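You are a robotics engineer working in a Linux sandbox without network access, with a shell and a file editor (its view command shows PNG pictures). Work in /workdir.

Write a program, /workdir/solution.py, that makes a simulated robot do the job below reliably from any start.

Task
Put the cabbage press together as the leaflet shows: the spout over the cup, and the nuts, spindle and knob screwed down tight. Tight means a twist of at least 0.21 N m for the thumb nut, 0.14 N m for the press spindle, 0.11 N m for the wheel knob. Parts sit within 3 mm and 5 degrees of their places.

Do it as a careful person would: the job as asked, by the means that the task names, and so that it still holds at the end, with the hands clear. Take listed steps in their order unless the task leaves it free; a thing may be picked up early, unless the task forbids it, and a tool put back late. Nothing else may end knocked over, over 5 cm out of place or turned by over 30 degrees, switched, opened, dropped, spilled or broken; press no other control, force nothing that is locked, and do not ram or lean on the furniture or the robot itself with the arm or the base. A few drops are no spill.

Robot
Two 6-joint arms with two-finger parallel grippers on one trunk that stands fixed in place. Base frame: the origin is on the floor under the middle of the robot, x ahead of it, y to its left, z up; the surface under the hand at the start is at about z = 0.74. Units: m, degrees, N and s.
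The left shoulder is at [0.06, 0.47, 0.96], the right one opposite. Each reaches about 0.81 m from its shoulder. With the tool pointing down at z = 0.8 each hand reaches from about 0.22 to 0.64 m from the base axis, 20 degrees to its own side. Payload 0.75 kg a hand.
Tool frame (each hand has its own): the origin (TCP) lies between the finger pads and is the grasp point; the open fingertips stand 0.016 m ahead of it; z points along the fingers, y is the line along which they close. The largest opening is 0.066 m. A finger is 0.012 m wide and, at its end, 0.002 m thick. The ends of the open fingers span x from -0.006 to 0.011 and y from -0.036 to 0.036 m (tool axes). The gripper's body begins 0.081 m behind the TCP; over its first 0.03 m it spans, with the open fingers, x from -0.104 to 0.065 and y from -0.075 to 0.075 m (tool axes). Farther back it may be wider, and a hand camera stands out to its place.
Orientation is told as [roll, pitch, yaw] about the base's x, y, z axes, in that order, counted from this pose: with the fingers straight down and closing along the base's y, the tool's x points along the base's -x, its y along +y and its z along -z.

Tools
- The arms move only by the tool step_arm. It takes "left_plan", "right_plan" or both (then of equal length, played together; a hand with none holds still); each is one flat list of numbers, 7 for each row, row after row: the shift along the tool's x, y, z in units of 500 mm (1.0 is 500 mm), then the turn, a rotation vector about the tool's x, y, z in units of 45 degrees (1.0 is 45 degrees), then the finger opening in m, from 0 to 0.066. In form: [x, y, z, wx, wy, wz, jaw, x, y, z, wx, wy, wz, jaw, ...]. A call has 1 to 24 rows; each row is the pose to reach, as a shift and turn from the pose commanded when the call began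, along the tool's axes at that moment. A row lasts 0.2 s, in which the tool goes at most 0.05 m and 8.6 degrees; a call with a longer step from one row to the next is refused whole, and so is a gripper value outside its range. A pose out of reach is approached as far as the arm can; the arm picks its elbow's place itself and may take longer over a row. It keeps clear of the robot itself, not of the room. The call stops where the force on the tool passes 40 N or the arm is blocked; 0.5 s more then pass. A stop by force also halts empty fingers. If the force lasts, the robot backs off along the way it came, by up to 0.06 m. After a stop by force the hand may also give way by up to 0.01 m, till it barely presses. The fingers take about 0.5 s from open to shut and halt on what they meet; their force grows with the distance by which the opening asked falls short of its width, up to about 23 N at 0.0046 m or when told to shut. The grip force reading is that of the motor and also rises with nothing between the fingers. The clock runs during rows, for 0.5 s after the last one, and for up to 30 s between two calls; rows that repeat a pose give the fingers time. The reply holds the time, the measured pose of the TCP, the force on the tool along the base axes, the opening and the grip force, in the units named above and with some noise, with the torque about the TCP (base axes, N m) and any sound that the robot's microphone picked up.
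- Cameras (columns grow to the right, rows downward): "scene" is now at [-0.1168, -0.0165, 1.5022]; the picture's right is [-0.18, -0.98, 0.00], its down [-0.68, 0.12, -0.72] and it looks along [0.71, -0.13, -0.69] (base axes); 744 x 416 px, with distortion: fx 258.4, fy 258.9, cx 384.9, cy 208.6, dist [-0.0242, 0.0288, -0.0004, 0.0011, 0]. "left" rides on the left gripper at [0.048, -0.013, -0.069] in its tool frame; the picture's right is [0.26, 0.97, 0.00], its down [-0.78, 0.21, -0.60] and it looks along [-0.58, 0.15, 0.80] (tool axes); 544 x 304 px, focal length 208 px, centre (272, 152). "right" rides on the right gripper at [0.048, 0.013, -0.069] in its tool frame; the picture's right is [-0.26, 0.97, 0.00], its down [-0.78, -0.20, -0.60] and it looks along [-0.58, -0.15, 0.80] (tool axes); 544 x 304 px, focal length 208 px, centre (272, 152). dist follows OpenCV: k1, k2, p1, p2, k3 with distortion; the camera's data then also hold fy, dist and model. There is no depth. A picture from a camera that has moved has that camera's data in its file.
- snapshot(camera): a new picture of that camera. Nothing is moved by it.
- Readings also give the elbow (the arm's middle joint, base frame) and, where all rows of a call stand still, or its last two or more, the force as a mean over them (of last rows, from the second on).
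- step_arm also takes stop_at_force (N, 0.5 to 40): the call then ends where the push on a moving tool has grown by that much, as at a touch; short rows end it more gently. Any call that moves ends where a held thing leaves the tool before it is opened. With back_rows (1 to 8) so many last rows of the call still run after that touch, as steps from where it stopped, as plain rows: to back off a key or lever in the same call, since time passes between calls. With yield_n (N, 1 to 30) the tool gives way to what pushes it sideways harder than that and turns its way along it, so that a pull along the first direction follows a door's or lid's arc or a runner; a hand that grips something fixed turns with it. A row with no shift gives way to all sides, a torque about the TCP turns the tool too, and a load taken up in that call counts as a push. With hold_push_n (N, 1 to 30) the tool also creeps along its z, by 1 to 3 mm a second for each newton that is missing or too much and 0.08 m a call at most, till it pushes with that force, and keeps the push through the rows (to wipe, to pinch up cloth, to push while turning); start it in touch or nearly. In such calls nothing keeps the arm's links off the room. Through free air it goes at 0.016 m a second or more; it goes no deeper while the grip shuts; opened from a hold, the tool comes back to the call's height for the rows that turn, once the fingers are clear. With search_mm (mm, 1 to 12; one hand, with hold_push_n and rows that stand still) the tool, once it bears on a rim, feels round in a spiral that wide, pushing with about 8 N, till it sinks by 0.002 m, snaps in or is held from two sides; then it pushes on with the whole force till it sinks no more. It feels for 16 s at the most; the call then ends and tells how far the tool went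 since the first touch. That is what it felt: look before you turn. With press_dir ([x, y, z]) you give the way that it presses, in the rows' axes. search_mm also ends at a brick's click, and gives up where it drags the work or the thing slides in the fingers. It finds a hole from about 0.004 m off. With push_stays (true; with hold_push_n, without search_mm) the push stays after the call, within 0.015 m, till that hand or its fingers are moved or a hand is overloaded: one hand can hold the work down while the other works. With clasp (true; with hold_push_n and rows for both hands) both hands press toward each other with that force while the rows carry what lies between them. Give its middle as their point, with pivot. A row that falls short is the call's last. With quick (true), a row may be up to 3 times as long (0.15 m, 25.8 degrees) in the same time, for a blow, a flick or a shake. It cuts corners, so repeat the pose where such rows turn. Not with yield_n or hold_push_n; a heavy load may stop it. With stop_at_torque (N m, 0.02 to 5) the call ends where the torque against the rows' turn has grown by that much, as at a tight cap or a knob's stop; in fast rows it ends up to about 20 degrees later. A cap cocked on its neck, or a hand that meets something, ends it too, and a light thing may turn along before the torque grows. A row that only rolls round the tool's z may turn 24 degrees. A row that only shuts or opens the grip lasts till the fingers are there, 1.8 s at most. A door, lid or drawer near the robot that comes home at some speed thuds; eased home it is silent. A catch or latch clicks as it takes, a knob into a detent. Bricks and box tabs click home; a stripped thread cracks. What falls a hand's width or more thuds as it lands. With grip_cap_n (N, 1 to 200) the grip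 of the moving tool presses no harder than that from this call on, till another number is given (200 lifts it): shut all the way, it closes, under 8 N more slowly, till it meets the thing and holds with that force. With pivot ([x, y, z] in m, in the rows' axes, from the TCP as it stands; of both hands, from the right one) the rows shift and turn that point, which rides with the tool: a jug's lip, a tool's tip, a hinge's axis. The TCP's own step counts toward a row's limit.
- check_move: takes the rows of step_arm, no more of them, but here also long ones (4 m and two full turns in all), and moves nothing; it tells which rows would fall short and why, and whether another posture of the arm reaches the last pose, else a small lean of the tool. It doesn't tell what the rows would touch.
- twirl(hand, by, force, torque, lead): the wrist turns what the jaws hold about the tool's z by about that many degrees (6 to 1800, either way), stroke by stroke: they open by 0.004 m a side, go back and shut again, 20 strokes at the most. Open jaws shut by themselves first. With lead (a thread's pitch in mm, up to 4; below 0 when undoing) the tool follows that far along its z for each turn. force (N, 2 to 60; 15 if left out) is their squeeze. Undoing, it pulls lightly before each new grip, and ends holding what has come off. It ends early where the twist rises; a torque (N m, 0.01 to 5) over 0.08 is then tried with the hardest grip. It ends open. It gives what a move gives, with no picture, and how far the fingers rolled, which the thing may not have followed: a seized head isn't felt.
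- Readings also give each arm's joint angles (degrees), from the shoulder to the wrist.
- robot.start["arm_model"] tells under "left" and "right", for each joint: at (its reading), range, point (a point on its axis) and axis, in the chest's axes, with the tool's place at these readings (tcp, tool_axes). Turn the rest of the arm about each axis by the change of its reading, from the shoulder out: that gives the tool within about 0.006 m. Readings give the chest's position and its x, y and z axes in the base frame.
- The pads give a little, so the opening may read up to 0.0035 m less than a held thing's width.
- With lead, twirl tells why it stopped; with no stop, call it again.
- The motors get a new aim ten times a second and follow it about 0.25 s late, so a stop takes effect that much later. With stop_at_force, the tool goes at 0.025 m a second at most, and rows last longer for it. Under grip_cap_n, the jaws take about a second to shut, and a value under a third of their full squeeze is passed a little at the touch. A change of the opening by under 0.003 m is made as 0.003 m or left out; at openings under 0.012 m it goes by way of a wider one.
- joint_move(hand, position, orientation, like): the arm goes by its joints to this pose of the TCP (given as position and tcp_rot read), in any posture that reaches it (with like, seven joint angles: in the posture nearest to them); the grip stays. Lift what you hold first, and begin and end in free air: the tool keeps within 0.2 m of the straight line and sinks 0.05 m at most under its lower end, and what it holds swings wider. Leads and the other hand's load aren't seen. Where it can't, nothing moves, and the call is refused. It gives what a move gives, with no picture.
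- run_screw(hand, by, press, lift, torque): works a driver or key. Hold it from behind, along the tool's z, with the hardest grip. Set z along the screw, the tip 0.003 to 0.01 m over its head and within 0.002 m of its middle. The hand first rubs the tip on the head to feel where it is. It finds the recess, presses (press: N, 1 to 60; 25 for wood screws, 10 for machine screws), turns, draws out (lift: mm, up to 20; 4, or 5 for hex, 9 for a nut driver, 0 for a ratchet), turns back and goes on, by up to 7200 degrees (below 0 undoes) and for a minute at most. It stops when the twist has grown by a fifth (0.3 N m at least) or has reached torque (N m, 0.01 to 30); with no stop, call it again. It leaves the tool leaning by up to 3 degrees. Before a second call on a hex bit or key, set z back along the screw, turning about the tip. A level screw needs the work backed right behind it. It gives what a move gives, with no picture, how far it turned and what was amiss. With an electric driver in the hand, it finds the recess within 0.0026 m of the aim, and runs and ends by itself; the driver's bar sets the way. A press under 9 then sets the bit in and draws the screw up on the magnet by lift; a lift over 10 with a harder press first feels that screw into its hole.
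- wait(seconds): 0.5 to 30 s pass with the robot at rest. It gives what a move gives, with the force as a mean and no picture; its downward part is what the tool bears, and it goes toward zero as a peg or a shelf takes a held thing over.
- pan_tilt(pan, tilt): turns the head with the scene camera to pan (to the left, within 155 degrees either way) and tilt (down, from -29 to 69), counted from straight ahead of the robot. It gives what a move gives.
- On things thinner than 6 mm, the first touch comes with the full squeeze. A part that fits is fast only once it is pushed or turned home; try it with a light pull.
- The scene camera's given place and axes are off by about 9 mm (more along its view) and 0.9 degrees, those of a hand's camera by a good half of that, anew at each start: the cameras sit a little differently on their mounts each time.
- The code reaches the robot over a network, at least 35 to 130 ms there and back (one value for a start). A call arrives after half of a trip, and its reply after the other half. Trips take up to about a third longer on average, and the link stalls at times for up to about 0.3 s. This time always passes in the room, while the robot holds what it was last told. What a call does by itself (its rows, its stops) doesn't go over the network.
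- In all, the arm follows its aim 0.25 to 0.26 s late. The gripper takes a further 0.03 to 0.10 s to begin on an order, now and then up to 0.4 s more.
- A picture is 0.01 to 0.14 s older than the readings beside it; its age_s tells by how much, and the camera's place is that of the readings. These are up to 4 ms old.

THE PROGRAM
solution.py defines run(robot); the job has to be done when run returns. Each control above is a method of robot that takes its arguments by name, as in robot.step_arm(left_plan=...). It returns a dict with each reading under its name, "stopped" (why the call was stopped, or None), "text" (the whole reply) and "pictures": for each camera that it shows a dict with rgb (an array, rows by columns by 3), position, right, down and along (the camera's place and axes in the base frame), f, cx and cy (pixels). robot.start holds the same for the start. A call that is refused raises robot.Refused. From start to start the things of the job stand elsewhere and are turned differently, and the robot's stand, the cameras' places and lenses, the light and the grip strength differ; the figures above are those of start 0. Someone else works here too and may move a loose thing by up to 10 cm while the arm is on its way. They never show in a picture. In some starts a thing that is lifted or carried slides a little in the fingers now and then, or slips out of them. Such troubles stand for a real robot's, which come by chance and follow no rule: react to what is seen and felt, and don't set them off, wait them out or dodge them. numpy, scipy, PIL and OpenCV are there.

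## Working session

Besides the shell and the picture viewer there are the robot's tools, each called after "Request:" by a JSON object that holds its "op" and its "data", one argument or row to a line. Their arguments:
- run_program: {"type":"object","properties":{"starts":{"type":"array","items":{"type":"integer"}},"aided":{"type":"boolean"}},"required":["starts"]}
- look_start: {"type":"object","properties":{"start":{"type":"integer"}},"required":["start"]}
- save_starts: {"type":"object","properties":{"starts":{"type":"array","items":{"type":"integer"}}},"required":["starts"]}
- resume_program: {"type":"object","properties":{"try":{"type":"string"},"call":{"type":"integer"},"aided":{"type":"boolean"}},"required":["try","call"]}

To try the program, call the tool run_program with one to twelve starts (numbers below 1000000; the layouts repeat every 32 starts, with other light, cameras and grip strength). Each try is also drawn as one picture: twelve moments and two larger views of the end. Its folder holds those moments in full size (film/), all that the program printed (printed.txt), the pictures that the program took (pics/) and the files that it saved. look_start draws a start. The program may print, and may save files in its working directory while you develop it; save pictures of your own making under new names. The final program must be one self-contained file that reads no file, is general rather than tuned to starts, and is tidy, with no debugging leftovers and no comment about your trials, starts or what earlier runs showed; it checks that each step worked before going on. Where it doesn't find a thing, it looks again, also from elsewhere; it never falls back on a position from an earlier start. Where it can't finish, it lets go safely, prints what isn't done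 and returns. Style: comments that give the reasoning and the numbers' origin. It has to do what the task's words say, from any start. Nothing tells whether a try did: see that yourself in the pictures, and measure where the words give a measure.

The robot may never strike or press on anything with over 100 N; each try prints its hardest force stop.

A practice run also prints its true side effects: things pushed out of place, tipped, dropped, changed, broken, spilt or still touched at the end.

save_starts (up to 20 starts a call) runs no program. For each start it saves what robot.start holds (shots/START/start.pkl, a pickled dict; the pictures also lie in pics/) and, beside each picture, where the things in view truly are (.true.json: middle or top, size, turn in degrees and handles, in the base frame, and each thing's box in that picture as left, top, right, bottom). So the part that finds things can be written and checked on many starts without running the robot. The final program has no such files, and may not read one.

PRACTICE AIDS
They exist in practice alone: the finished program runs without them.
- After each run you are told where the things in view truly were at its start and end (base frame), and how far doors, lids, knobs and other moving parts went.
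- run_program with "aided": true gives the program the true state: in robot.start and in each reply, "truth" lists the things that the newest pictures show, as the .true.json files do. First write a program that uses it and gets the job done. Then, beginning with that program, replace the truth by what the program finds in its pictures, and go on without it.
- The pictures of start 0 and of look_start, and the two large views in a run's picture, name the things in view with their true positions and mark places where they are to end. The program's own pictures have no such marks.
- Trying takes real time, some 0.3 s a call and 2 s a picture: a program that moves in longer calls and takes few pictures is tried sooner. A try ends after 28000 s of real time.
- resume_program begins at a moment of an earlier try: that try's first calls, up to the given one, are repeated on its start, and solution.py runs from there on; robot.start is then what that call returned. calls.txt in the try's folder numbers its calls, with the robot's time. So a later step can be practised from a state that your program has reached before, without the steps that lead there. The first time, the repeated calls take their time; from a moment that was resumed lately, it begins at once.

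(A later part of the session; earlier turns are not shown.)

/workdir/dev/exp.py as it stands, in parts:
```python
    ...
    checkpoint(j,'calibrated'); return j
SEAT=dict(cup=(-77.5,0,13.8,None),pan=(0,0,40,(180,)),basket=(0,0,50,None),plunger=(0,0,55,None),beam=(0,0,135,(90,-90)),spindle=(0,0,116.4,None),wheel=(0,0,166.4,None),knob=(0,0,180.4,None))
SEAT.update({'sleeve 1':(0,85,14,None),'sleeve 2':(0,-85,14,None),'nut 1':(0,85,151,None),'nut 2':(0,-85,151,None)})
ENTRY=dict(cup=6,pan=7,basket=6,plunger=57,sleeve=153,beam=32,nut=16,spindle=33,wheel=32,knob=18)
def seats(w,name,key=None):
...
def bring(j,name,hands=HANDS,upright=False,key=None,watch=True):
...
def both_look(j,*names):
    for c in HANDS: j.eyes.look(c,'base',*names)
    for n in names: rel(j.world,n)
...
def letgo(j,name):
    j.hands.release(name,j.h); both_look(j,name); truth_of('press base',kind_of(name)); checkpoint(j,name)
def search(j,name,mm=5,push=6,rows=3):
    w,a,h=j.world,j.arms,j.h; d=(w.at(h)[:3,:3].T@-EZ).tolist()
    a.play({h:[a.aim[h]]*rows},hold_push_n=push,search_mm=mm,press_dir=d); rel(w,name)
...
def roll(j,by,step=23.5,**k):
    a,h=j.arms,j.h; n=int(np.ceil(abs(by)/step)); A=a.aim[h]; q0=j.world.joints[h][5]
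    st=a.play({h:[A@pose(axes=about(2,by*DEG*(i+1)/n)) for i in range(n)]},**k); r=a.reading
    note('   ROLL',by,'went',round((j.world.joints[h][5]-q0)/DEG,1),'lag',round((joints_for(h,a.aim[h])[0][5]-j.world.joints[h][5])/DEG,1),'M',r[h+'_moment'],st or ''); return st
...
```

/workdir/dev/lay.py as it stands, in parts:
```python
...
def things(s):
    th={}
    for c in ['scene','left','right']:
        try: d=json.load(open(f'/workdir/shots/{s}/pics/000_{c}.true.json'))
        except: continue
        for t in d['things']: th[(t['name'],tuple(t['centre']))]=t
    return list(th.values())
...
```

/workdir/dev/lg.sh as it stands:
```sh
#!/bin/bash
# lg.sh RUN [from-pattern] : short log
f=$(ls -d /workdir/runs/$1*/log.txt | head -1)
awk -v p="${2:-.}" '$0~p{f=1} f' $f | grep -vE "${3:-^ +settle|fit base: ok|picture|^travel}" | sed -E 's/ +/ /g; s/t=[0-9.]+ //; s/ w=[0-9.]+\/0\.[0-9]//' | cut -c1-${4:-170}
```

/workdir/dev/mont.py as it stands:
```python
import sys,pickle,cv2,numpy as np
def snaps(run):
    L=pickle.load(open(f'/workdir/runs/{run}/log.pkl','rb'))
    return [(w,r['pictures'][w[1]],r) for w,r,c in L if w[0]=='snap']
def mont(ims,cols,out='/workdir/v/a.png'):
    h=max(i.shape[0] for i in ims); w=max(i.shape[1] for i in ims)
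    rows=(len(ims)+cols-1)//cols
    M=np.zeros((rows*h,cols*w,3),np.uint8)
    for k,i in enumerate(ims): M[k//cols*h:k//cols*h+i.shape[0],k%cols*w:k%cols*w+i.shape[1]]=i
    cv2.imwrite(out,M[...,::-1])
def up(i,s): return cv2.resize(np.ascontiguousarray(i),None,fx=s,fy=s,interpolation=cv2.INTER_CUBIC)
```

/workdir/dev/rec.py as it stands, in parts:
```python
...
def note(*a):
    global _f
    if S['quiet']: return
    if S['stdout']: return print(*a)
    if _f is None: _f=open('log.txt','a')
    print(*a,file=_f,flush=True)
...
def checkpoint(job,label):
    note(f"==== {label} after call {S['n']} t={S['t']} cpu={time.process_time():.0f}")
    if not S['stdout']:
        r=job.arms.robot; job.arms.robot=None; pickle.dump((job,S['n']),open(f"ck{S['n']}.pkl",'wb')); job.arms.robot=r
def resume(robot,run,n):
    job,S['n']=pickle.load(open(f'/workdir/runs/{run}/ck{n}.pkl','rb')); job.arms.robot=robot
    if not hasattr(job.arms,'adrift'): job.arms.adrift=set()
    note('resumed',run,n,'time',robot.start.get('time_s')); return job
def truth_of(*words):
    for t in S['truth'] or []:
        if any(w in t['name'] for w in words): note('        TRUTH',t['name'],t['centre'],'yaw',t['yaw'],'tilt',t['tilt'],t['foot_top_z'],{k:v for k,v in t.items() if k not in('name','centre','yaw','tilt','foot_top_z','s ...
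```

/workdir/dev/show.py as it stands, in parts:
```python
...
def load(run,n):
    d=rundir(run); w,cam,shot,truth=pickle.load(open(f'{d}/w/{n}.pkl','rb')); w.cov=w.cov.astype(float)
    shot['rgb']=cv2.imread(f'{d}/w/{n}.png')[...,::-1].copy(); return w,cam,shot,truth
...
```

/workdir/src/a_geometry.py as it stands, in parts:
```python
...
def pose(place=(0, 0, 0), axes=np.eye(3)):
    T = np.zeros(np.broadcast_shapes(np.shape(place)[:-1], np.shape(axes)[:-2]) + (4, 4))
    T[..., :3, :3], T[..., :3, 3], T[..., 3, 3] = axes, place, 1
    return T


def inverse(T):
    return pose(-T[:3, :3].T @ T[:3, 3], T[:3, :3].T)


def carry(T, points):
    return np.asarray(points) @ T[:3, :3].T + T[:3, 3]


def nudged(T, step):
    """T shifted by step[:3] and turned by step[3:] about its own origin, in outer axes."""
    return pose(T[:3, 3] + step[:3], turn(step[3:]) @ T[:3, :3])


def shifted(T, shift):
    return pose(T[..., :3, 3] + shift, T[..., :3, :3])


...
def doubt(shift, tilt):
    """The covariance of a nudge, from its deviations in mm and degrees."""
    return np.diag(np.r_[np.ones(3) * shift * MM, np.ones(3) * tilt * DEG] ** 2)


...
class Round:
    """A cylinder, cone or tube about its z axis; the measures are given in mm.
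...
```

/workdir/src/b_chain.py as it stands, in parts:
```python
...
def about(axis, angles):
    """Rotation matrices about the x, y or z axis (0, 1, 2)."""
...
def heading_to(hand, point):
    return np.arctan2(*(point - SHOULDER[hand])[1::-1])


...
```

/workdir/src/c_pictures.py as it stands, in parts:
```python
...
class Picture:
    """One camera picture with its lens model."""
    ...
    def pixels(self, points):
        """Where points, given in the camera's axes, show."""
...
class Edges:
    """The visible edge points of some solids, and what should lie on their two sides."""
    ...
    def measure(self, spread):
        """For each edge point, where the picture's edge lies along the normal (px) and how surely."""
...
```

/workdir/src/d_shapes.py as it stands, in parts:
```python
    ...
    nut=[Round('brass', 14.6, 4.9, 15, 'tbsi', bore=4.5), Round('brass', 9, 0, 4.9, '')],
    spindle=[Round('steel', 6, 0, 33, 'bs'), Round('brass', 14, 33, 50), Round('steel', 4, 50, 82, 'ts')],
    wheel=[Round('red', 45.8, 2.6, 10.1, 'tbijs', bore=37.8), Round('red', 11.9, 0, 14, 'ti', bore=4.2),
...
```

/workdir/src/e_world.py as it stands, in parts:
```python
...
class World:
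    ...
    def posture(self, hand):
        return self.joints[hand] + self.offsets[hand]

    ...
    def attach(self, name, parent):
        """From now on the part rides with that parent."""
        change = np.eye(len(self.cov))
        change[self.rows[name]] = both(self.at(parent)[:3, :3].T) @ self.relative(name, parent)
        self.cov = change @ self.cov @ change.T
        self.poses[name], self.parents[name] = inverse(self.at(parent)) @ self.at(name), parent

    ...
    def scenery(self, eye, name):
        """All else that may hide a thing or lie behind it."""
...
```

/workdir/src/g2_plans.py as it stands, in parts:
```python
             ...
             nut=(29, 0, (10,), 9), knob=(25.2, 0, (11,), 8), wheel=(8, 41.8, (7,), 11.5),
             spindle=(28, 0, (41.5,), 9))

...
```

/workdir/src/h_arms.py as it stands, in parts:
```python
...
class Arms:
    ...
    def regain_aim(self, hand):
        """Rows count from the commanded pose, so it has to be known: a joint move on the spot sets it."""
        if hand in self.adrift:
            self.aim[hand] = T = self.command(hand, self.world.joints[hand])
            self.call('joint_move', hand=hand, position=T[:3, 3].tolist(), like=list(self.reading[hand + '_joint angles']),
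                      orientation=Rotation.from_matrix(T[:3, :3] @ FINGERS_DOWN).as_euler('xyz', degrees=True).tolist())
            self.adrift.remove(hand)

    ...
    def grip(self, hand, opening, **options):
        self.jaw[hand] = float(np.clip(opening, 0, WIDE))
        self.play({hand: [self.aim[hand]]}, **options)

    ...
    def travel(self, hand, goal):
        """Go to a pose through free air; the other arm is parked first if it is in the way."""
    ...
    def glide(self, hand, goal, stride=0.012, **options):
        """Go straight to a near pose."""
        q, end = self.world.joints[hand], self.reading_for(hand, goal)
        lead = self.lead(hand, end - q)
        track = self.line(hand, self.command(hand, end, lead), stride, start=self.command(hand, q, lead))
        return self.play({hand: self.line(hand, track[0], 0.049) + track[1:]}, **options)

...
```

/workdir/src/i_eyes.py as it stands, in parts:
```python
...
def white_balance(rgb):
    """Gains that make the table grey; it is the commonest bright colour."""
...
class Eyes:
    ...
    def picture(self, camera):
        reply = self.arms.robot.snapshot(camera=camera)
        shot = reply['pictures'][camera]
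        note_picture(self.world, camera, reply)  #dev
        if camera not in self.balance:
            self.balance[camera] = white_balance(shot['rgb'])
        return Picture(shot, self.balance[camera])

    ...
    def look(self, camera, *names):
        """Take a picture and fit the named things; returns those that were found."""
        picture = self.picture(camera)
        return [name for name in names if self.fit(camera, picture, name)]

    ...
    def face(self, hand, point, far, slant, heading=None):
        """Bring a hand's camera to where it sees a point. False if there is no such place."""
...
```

View /workdir/v/a.png

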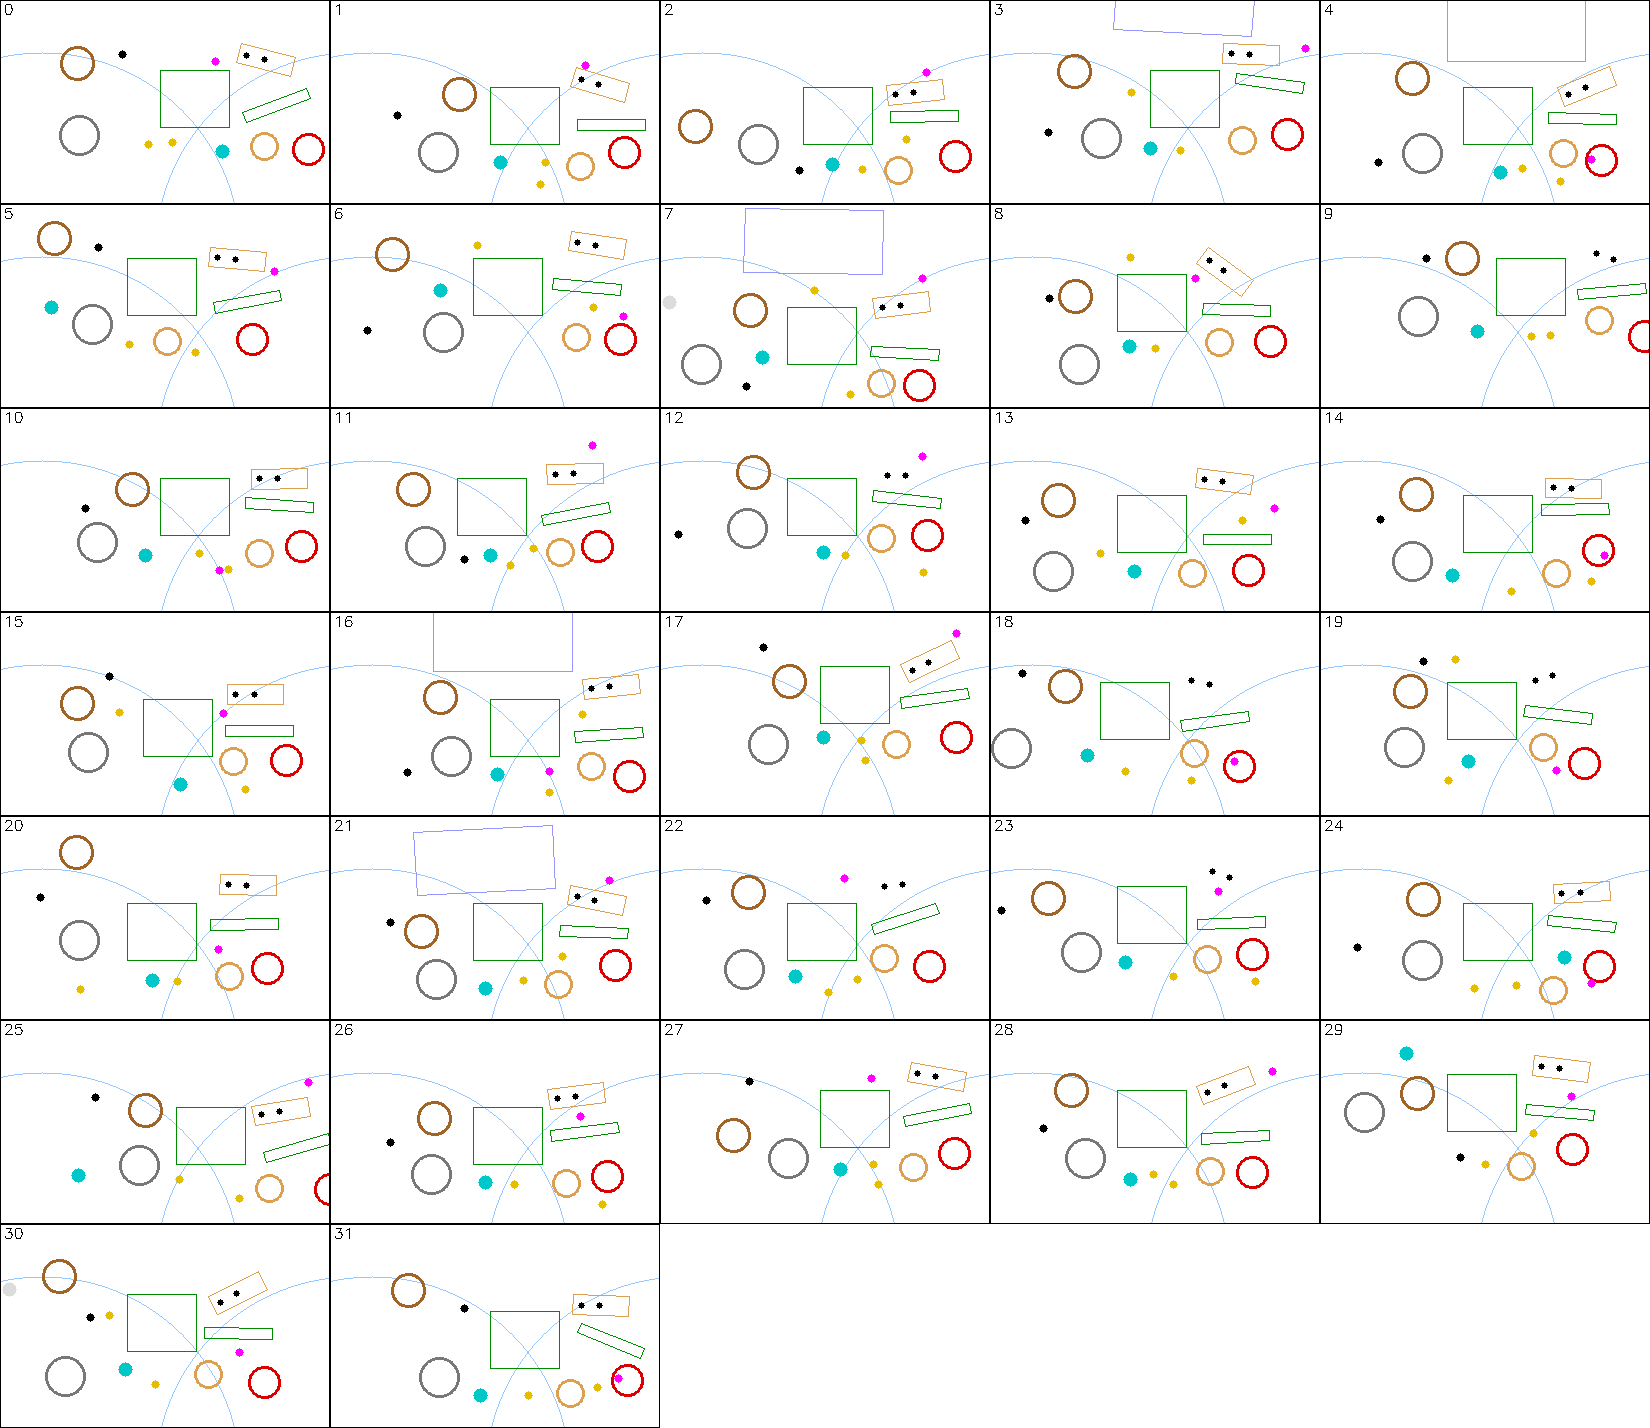

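```bash
cd /workdir; export OMP_NUM_THREADS=1 OPENBLAS_NUM_THREADS=1; python - <<'E'
import sys; sys.path[:0]=['dev','src']
from lay import things
for s in range(32):
    for t in things(s):
        if 'spindle' in t['name']: print(s,t['centre'],t['yaw'],t['tilt'],t['foot_top_z'],end=' | ')
E
cat >> dev/exp.py <<'E'
def tighten(j,target,base=0.14,n=16):
    a,h=j.arms,j.h
    for k in range(n):
        m=a.reading[h+'_moment'][2]-base
        if m>=target: break
        roll(j,float(np.clip((target-m)/0.012,3,10)))
def find_spindle(j,centre,views=((.25,25),(.2,45))):
    w,a,e=j.world,j.arms,j.eyes; h='right'; c=np.array(centre)
    e.face(h,c,.22,20*DEG); pic=e.picture(h); best=None
    for yaw in range(0,360,20):
        R=about(2,yaw*DEG)@about(1,80*DEG)
        w.add('spindle',pose(c-R[:,2]*.041,R),doubt(np.array([4,4,1.5]),8))
        f=Fit(w,h+' camera',pic,'spindle').run(); note('  yaw',yaw,round(f.quality,2),f.count)
        if best is None or f.quality*f.count>best[0]: best=f.quality*f.count,nudged(f.expected,f.step)
    w.add('spindle',best[1],doubt(np.array([3,3,1.5]),4)); e.fit(h,pic,'spindle')
    for da in(-50,50):
        if e.face(h,c,.17,40*DEG,heading_to(h,c)+da*DEG): e.look(h,'spindle','board')
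    note('spindle',w.at('spindle'))
E
cat > solution.py <<'E'
import sys; sys.path.insert(0,'/workdir/dev')
from exp import *
def run(robot):
    j=resume(robot,'039_start7',385); w=j.world; a=j.arms; h=j.h; name='nut 2'
    roll(j,60,stop_at_torque=.12); tighten(j,.3)
    a.grip(h,.046); w.attach(name,None); a.regain_aim(h); a.glide(h,shifted(w.at(h),.04*EZ)); j.eyes.look(h,'base','nut 2','beam'); truth_of('nut','beam','base')
    a.travel(h,PARK[h])
    find_spindle(j,(0.593,-0.195,0.753)); checkpoint(j,'spindle found')
E
```

```text
0 [0.635, -0.054, 0.756] -15.0 99 [0.735, 0.777] | 1 [0.623, -0.173, 0.753] 24.0 80 [0.729, 0.777] | 2 [0.599, -0.207, 0.753] -100.0 80 [0.729, 0.777] | 3 [0.674, -0.355, 0.754] 29.0 90 [0.74, 0.768] | 4 [0.338, -0.222, 0.759] 123.0 90 [0.739, 0.778] | 5 [0.616, -0.232, 0.753] -172.0 80 [0.729, 0.777] | 6 [0.478, -0.29, 0.753] -15.0 80 [0.727, 0.78] | 7 [0.593, -0.195, 0.753] 23.0 80 [0.727, 0.78] | 8 [0.595, -0.023, 0.754] 112.0 80 [0.731, 0.777] | 9 [0.649, -0.414, 0.754] -68.0 90 [0.734, 0.773] | 10 [0.327, -0.064, 0.754] 98.0 90 [0.734, 0.773] | 11 [0.707, -0.194, 0.754] -110.0 90 [0.74, 0.768] | 12 [0.672, -0.194, 0.756] 8.0 97 [0.737, 0.774] | 13 [0.515, -0.261, 0.754] -104.0 90 [0.74, 0.768] | 14 [0.372, -0.263, 0.761] 30.0 80 [0.735, 0.787] | 15 [0.512, -0.078, 0.754] -133.0 90 [0.74, 0.768] | 16 [0.337, -0.065, 0.753] 163.0 80 [0.729, 0.777] | 17 [0.755, -0.297, 0.753] -55.0 80 [0.729, 0.777] | 18 [0.366, -0.142, 0.758] 11.0 94 [0.736, 0.779] | 19 [0.339, -0.117, 0.754] 112.0 90 [0.733, 0.774] | 20 [0.414, -0.062, 0.754] -86.0 90 [0.74, 0.768] | 21 [0.625, -0.247, 0.754] 119.0 90 [0.74, 0.768] | 22 [0.631, 0.042, 0.754] 156.0 90 [0.74, 0.768] | 23 [0.59, -0.092, 0.753] -166.0 80 [0.727, 0.78] | 24 [0.311, -0.222, 0.781] 6.0 0 [0.74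, 0.822] | 25 [0.631, -0.335, 0.754] 73.0 90 [0.74, 0.768] | 26 [0.529, -0.159, 0.76] 13.0 95 [0.742, 0.777] | 27 [0.643, -0.041, 0.754] -86.0 90 [0.74, 0.768] | 28 [0.664, -0.256, 0.754] -155.0 90 [0.74, 0.768] | 29 [0.589, -0.161, 0.753] -153.0 80 [0.729, 0.777] | 30 [0.432, -0.125, 0.754] -144.0 80 [0.731, 0.777] | 31 [0.353, -0.275, 0.759] 44.0 90 [0.739, 0.779] | 
```

Request:
{"op": "resume_program", "data": {
  "try": "039_start7",
  "call": 385,
  "aided": true
}}

```text
start 7: the program ran to its end; ended at 601 s after 13 calls; force stops 0; side effects: none; picture: runs/040_start7/film.png
truly, at the start (base frame, m): juice cup middle [0.356, 0.288, 0.753], turned 63.0 degrees; juice pan middle [0.335, 0.474, 0.755], turned -17.0 degrees; slatted press basket middle [0.497, 0.325, 0.771], turned 174.0 degrees; press plunger middle [0.276, -0.071, 0.772], turned -90.0 degrees; column sleeve middle [0.506, -0.073, 0.812], turned -83.0 degrees; column sleeve middle [0.513, -0.128, 0.812], turned -83.0 degrees; cross beam middle [0.367, -0.142, 0.748], turned -93.0 degrees; hand wheel middle [0.269, -0.186, 0.747], turned -107.0 degrees; thumb nut middle [0.559, 0.132, 0.747], turned 41.0 degrees; thumb nut middle [0.244, 0.024, 0.747], turned -93.0 degrees; press spindle middle [0.593, -0.195, 0.753], turned 23.0 degrees; wheel knob middle [0.266, 0.339, 0.751], turned 47.0 degrees; press base middle [0.419, 0.11, 0.823], turned -90.0 degrees; peg board middle [0.514, -0.133, 0.758], turned -83.0 degrees; press leaflet middle [0.706, 0.134, 0.873], turned -91.0 degrees; red dip pot middle [0.52, 0.57, 0.762], turned -90.0 degrees
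truly, at the end (base frame, m): juice cup middle [0.368, 0.11, 0.767], turned 45.0 degrees; juice pan middle [0.435, 0.11, 0.795], turned -90.0 degrees; slatted press basket middle [0.445, 0.11, 0.821], turned 91.0 degrees; press plunger middle [0.446, 0.108, 0.827], turned -60.0 degrees; column sleeve middle [0.445, 0.195, 0.814], turned -147.0 degrees; column sleeve middle [0.445, 0.025, 0.814], turned -45.0 degrees; cross beam middle [0.446, 0.11, 0.883], turned -90.0 degrees; hand wheel middle [0.269, -0.186, 0.747], turned -107.0 degrees; thumb nut middle [0.559, 0.132, 0.747], turned 41.0 degrees; thumb nut middle [0.445, 0.195, 0.898], turned -150.0 degrees; press spindle middle [0.593, -0.195, 0.753], turned 23.0 degrees; wheel knob middle [0.266, 0.339, 0.751], turned 47.0 degrees; peg board middle [0.511, -0.132, 0.758], turned -82.0 degrees; press leaflet middle [0.706, 0.134, 0.873], turned -91.0 degrees; press base middle [0.419, 0.11, 0.823], turned -90.0 degrees; purple pot lid middle [0.347, 0.655, 0.755], turned -90.0 degrees
```

```bash
cd /workdir; export OMP_NUM_THREADS=1 OPENBLAS_NUM_THREADS=1; dev/lg.sh 040 . 'zzz' | grep -v "yaw [0-9]" | tail -32; grep "  yaw" runs/040*/log.txt | tr -s ' \n' ' '; python dev/show.py 040 $(ls runs/040*/w | grep png | sed 's/.png//' | sort -n | tail -4)
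```

```text
 fit base: ok q=0.87 n=93 sur=0 step=[-0.6 -0.1 0.2 0. 0.1 0. ]
 fit nut 2: NO q=0.37 n=87 sur=2 step=[-0.7 0.1 -0.2 -0. -0.1 0.1]
 fit nut 2: ok q=0.68 n=87 sur=2 step=[-2. 0.2 -0.9 -0.1 0.2 0.1]
 fit beam: ok q=0.67 n=54 sur=0 step=[ 0. 0.2 0.1 -0.2 0.1 -0.1]
 TRUTH cross beam [0.446, 0.11, 0.883] yaw -90.0 tilt 0 [0.875, 0.891] 
 TRUTH thumb nut [0.445, 0.195, 0.898] yaw -150.0 tilt 0 [0.891, 0.906] 
 TRUTH press base [0.419, 0.11, 0.823] yaw -90.0 tilt 0 [0.74, 0.907] 
travel left [0.29 0.4 1.06] spare 4.8 rows 10
 #391 L n=10 p=[ 288.7 400.6 1060.6] F=[5.7, -2.4, 2.8] 
travel right [ 0.571 -0.213 0.887] spare 20.0 rows 13
 #392 R n=12 p=[ 567. -214.4 891.9] F=[-14.0, -7.4, -1.0] 
 #393 picture right
 fit spindle: ok q=0.88 n=75 sur=0 step=[ 0.2 0.1 -0.1 -0.9 -0.1 -0. ]
travel right [ 0.57 -0.194 0.839] spare 20.0 rows 5
 #394 R n=4 p=[ 564.9 -192.7 843.8] F=[1.7, 1.9, 3.8] 
 #395 picture right
 fit spindle: NO q=0.39 n=95 sur=1 step=[ 0.4 0.5 0. 0.1 -0.1 -0. ]
 fit spindle: ok q=0.81 n=92 sur=1 step=[ 1.5 -4.1 0.6 0.2 -0.4 -2.7]
 fit board: NO q=0.41 n=42 sur=5 step=[-1. 1.1 -0.2 0.2 0.1 -0.2]
 fit board: ok q=0.62 n=36 sur=0 step=[-2.6 1. -0.1 0. 0.1 -0.2]
travel right [ 0.596 -0.218 0.839] spare 12.3 rows 15
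 #396 R n=24 p=[ 586.6 -218.5 840.4] F=[-16.1, -4.7, 0.3] 
 #397 R n=4 p=[ 592.5 -221.4 844.1] F=[-16.3, -5.6, 0.9] 
 #398 picture right
 fit spindle: NO q=0.28 n=118 sur=1 step=[-0.1 -0.1 0.1 -0.5 0.2 -0.6]
 fit spindle: ok q=0.70 n=111 sur=16 step=[-4.2 17.7 1.2 0.1 0.4 5.6]
 fit board: ok q=0.79 n=154 sur=4 step=[-0.6 1.7 0.4 0.1 -0. 0.5]
spindle [[ 0.014 -0.988 -0.157 0.606]
 [-0.1 -0.158 0.982 -0.216]
 [-0.995 0.002 -0.101 0.747]
 [ 0. 0. 0. 1. ]]
==== spindle found after call 398 cpu=5
 yaw 0 0.26 85 yaw 20 0.21 82 yaw 40 0.27 87 yaw 60 0.35 79 yaw 80 0.73 78 yaw 100 0.89 75 yaw 120 0.81 73 yaw 140 0.48 81 yaw 160 0.3 80 yaw 180 0.26 84 yaw 200 0.27 83 yaw 220 0.29 80 yaw 240 0.49 74 yaw 260 0.57 77 yaw 280 0.76 75 yaw 300 0.42 79 yaw 320 0.27 87 yaw 340 0.29 85 
```

View /workdir/v/a.png

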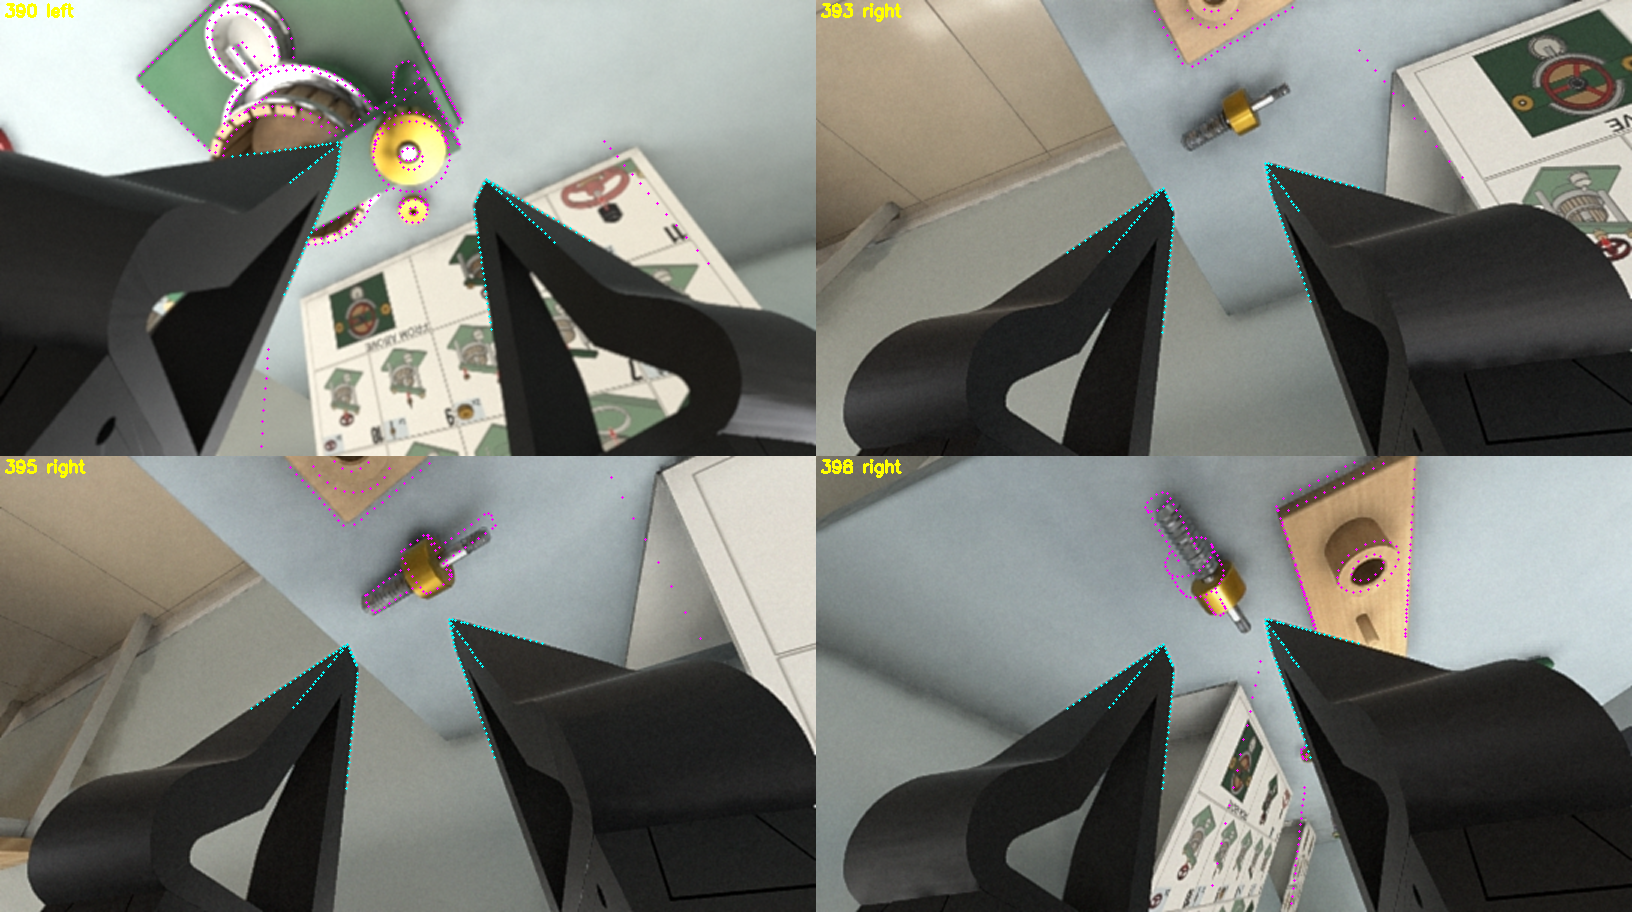

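```bash
cd /workdir; export OMP_NUM_THREADS=1 OPENBLAS_NUM_THREADS=1; python - <<'E'
import sys; sys.path[:0]=['dev','src']
from show import *
ims=[]
for n in (393,395,398):
    w,cam,shot,tr=load('040',n)
    t=[t for t in tr if 'spindle' in t['name']]; print(t)
    pic=Picture(shot); C=w.at('right camera'); u=pic.pixels(carry(inverse(C),np.array([.593,-.195,.753])))
    print(n,u,C[:3,3], w.at('spindle')[:3,2:].T if 'spindle' in w.poses else '', (w.posture('right')/DEG).round())
    s=6; im=up(shot['rgb'],s); cv2.circle(im,tuple(((u+.5)*s).astype(int)),4,(255,0,0),-1)
    x,y=((u+.5)*s).astype(int); ims.append(im[max(y-300,0):max(y-300,0)+600,x-300:x+300])
mont(ims,3)
E
```

```text
[{'name': 'press spindle', 'centre': [0.593, -0.195, 0.753], 'size': [0.028, 0.028, 0.082], 'yaw': 23.0, 'tilt': 80, 'foot_top_z': [0.727, 0.78]}]
393 [272.911  73.661] [ 0.506 -0.206  0.962]  [25. 41. 61.  4. 69. 27.]
[{'name': 'press spindle', 'centre': [0.593, -0.195, 0.753], 'size': [0.028, 0.028, 0.082], 'yaw': 23.0, 'tilt': 80, 'foot_top_z': [0.727, 0.78]}]
395 [272.202  74.604] [ 0.494 -0.162  0.897] [[-0.106  0.989 -0.105]
 [ 0.608 -0.228  0.746]] [ 34.  43.  68. -17.  56.  54.]
[{'name': 'press spindle', 'centre': [0.593, -0.195, 0.753], 'size': [0.028, 0.028, 0.082], 'yaw': 23.0, 'tilt': 80, 'foot_top_z': [0.727, 0.78]}]
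398 [268.053  72.885] [ 0.574 -0.297  0.896] [[-0.058  0.993 -0.102]
 [ 0.61  -0.232  0.747]] [ 19.  50.  54.  20.  69. -74.]
```

View /workdir/v/a.png

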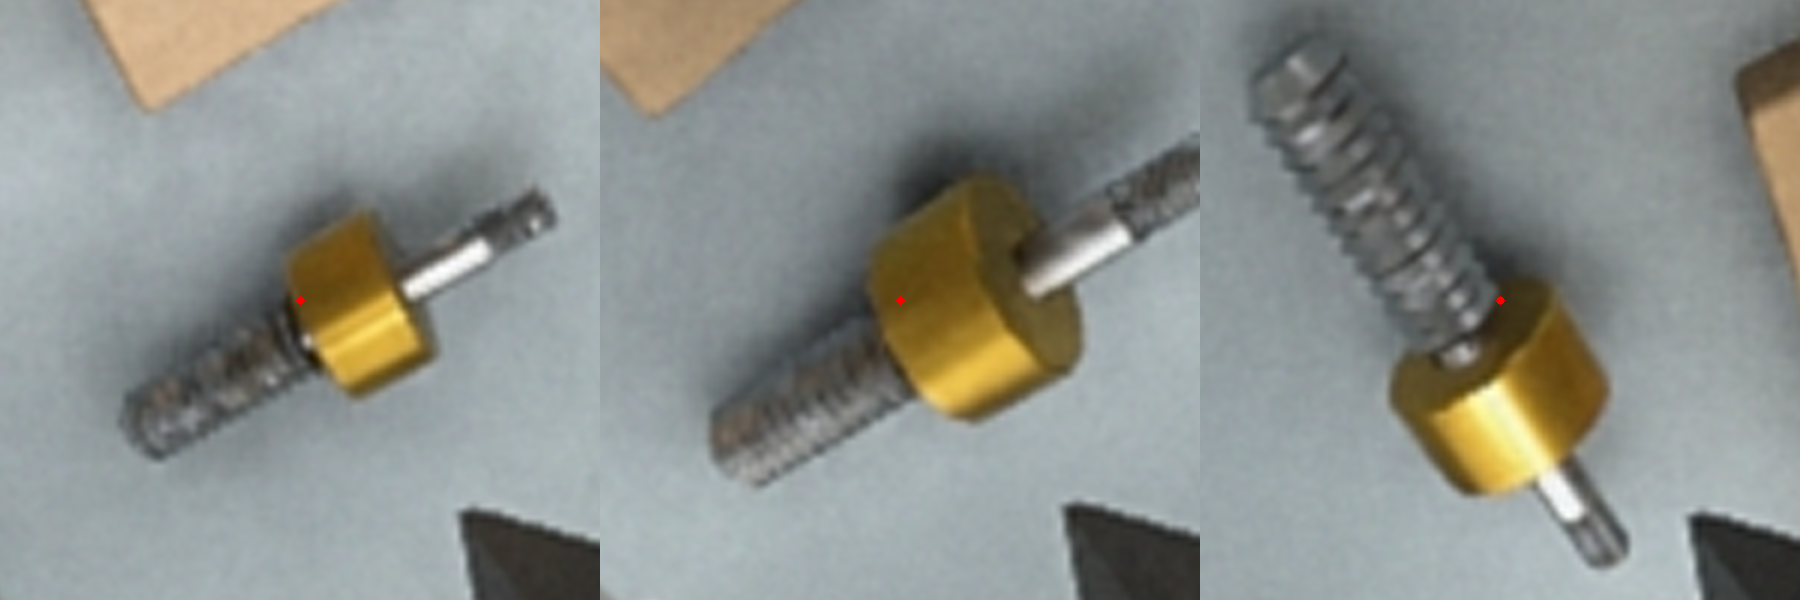

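```bash
cd /workdir; export OMP_NUM_THREADS=1 OPENBLAS_NUM_THREADS=1; cat > dev/shape.py <<'E'
"""fit shape parameters of one part to several pictures"""
import sys; sys.path[:0]=['/workdir/dev','/workdir/src']
from show import *
def refine(views,make,p0,T0,name,iters=12,camsd=1.0):
    V=[]
    for run,n in views:
        w,cam,shot,tr=load(run,n); V.append((w,cam,Picture(shot,white_balance(shot['rgb'])),shot))
    x=np.r_[np.zeros(6),p0,np.zeros(3*len(V))].astype(float); k=len(p0)
    sd=np.r_[[10]*6,[5]*k,[camsd]*3*len(V)]; x0=x.copy()
    def solids(x,i): T=nudged(T0,x[:6]*([MM]*3+[DEG]*3)); T=shifted(T,x[6+k+3*i:9+k+3*i]*MM); return [(s,T@s.frame) for s in make(x[6:6+k])]
    for it in range(iters):
        H=np.diag(sd**-2.); g=-(x-x0)/sd**2
        for i,(w,cam,pic,shot) in enumerate(V):
            C=w.at(cam+' camera'); e=Edges(pic,C,solids(x,i),w.scenery(cam+' camera',name),2)
            spread=max(4-it*.5,1.2); off,sure=e.measure(spread); wt=sure/(1+(off/spread)**2)**2
            J=np.zeros((len(e),len(x)))
            for m in list(range(6+k))+list(range(6+k+3*i,9+k+3*i)):
                y=x.copy(); y[m]+=.05; S0,S1=solids(x,i),solids(y,i)
                for o in set(e.owners):
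                    (s0,A),(s1,B)=S0[o],S1[o]; sel=e.owners==o; l=carry(inverse(A),e.points[sel]); r=np.hypot(l[:,0],l[:,1]); f=(l[:,2]-s0.z0)/(s0.z1-s0.z0)
                    inner=(s0.bore>0)&(np.abs(r-s0.bore)<1e-5); r1=np.where(inner,s1.bore,s1.r0+f*(s1.r1-s1.r0))
                    l2=np.c_[l[:,:2]*(r1/r)[:,None],s1.z0+f*(s1.z1-s1.z0)]
                    J[sel,m]=((pic.pixels(carry(inverse(C),carry(B,l2)))-e.at[sel])*e.normal[sel]).sum(1)/.05
            H+=J.T@(J*wt[:,None])/.64; g+=J.T@(wt*off)/.64
        x+=np.linalg.solve(H,g)
    T=nudged(T0,x[:6]*([MM]*3+[DEG]*3)); print('params',x[6:6+k].round(1),'sd',np.sqrt(np.diag(np.linalg.inv(H)))[6:6+k].round(1),'cam',x[6+k:].round(1)); ims=[]
    for i,(w,cam,pic,shot) in enumerate(V):
        e=Edges(pic,w.at(cam+' camera'),solids(x,i),w.scenery(cam+' camera',name),2); s=5; im=up(shot['rgb'],s)
        for u in e.at: cv2.circle(im,tuple(((u+.5)*s-.5).round().astype(int)),1,(255,0,255),-1)
        cx,cy=(e.at.mean(0)*s).astype(int); y0=max(cy-250,0); x0_=max(cx-250,0); ims.append(im[y0:y0+500,x0_:x0_+500])
    mont(ims,3); return T
E
python - <<'E'
import sys; sys.path[:0]=['dev','src']
from shape import *
R=about(2,100*DEG)@about(1,80*DEG); T0=pose(np.array([.597,-.191,.753])-R[:,2]*.041,R)
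T=refine([('040',393),('040',395),('040',398)],lambda p:[Round('steel',p[0],0,p[3],'bs'),Round('brass',p[1],p[3],p[4]),Round('steel',p[2],p[4],p[5],'ts')],[6.5,14,3.7,37,51,82],T0,'spindle',iters=20,camsd=2)
print(carry(T,[0,0,.041]),T[:3,2])
E
```

```text
params [ 6.5 13.3  3.3 39.5 54.4 80.3] sd [0.1 0.2 0.1 0.6 0.8 1.2] cam [ 0.4  0.1 -1.1 -0.9  0.2  0.7  0.6 -0.4  0.5]
[ 0.598 -0.191  0.756] [-0.229  0.955  0.191]
```

View /workdir/v/a.png

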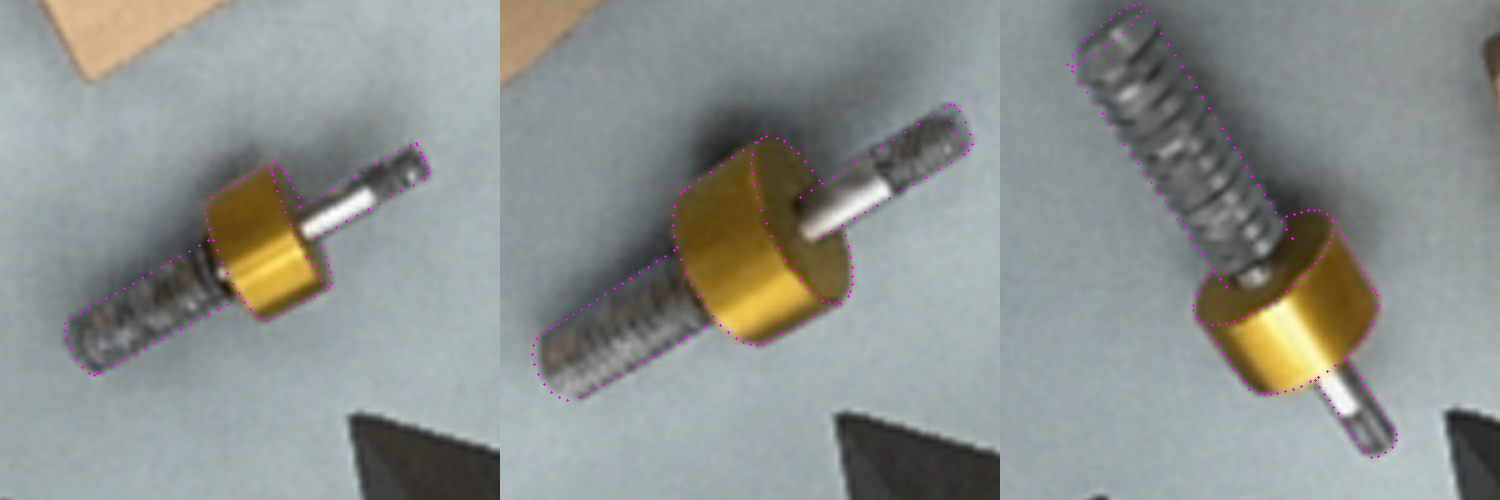

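```bash
cd /workdir; export OMP_NUM_THREADS=1 OPENBLAS_NUM_THREADS=1; python - <<'E'
import re
p='src/d_shapes.py'; s=open(p).read()
s=s.replace("spindle=[Round('steel', 6, 0, 33, 'bs'), Round('brass', 14, 33, 50), Round('steel', 4, 50, 82, 'ts')]","spindle=[Round('steel', 6.6, 0.5, 40, 'bs'), Round('brass', 13.6, 40, 55), Round('steel', 3.4, 55, 81.5, 'ts')]")
open(p,'w').write(s)
p='src/g2_plans.py'; s=open(p).read()
s=s.replace("spindle=(28, 0, (41.5,), 9))","spindle=(27.5, 0, (47.5,), 8))")
open(p,'w').write(s)
p='dev/exp.py'; s=open(p).read()
s=s.replace("spindle=(0,0,116.4,None),wheel=(0,0,166.4,None),knob=(0,0,180.4,None)","spindle=(0,0,120,None),wheel=(0,0,175,None),knob=(0,0,189,None)").replace("spindle=33,wheel=32,knob=18","spindle=31,wheel=27,knob=13")
open(p,'w').write(s)
E
cat > solution.py <<'E'
import sys; sys.path.insert(0,'/workdir/dev')
from exp import *
def run(robot):
    j=resume(robot,'040_start7',398); w=j.world; a=j.arms; name='spindle'
    R=about(2,103.5*DEG)@about(1,80*DEG); w.add(name,pose(np.array([.598,-.191,.754])-R[:,2]*.041,R),doubt(np.array([2,2,1]),2)); j.eyes.look('right',name)
    h=bring(j,name,('right',)); both_look(j,name); truth_of('spindle'); checkpoint(j,'hover')
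    search(j,name,4,5); both_look(j,name); truth_of('spindle'); checkpoint(j,'in')
    letgo(j,name)
E
```

```text
(no output)
```

Request:
{"op": "resume_program", "data": {
  "try": "040_start7",
  "call": 398,
  "aided": true
}}

```text
start 7: the program ran to its end; ended at 656 s after 40 calls; force stops 1, the hardest at 40 N; side effects: none; picture: runs/041_start7/film.png
truly, at the start (base frame, m): juice cup middle [0.356, 0.288, 0.753], turned 63.0 degrees; juice pan middle [0.335, 0.474, 0.755], turned -17.0 degrees; slatted press basket middle [0.497, 0.325, 0.771], turned 174.0 degrees; press plunger middle [0.276, -0.071, 0.772], turned -90.0 degrees; column sleeve middle [0.506, -0.073, 0.812], turned -83.0 degrees; column sleeve middle [0.513, -0.128, 0.812], turned -83.0 degrees; cross beam middle [0.367, -0.142, 0.748], turned -93.0 degrees; hand wheel middle [0.269, -0.186, 0.747], turned -107.0 degrees; thumb nut middle [0.559, 0.132, 0.747], turned 41.0 degrees; thumb nut middle [0.244, 0.024, 0.747], turned -93.0 degrees; press spindle middle [0.593, -0.195, 0.753], turned 23.0 degrees; wheel knob middle [0.266, 0.339, 0.751], turned 47.0 degrees; press base middle [0.419, 0.11, 0.823], turned -90.0 degrees; peg board middle [0.514, -0.133, 0.758], turned -83.0 degrees; press leaflet middle [0.706, 0.134, 0.873], turned -91.0 degrees; red dip pot middle [0.52, 0.57, 0.762], turned -90.0 degrees
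truly, at the end (base frame, m): juice cup middle [0.369, 0.109, 0.767], turned 46.0 degrees; juice pan middle [0.436, 0.109, 0.795], turned -90.0 degrees; slatted press basket middle [0.446, 0.109, 0.821], turned 92.0 degrees; press plunger middle [0.446, 0.108, 0.827], turned -59.0 degrees; column sleeve middle [0.446, 0.195, 0.814], turned -147.0 degrees; cross beam middle [0.447, 0.109, 0.883], turned -90.0 degrees; hand wheel middle [0.269, -0.186, 0.747], turned -107.0 degrees; thumb nut middle [0.445, 0.195, 0.898], turned -149.0 degrees; press spindle middle [0.447, 0.109, 0.932], turned -22.0 degrees; wheel knob middle [0.266, 0.339, 0.751], turned 47.0 degrees; press base middle [0.42, 0.109, 0.823], turned -90.0 degrees; press leaflet middle [0.706, 0.134, 0.873], turned -91.0 degrees; peg board middle [0.511, -0.132, 0.758], turned -82.0 degrees; red dip pot middle [0.52, 0.57, 0.762], turned -90.0 degrees
```

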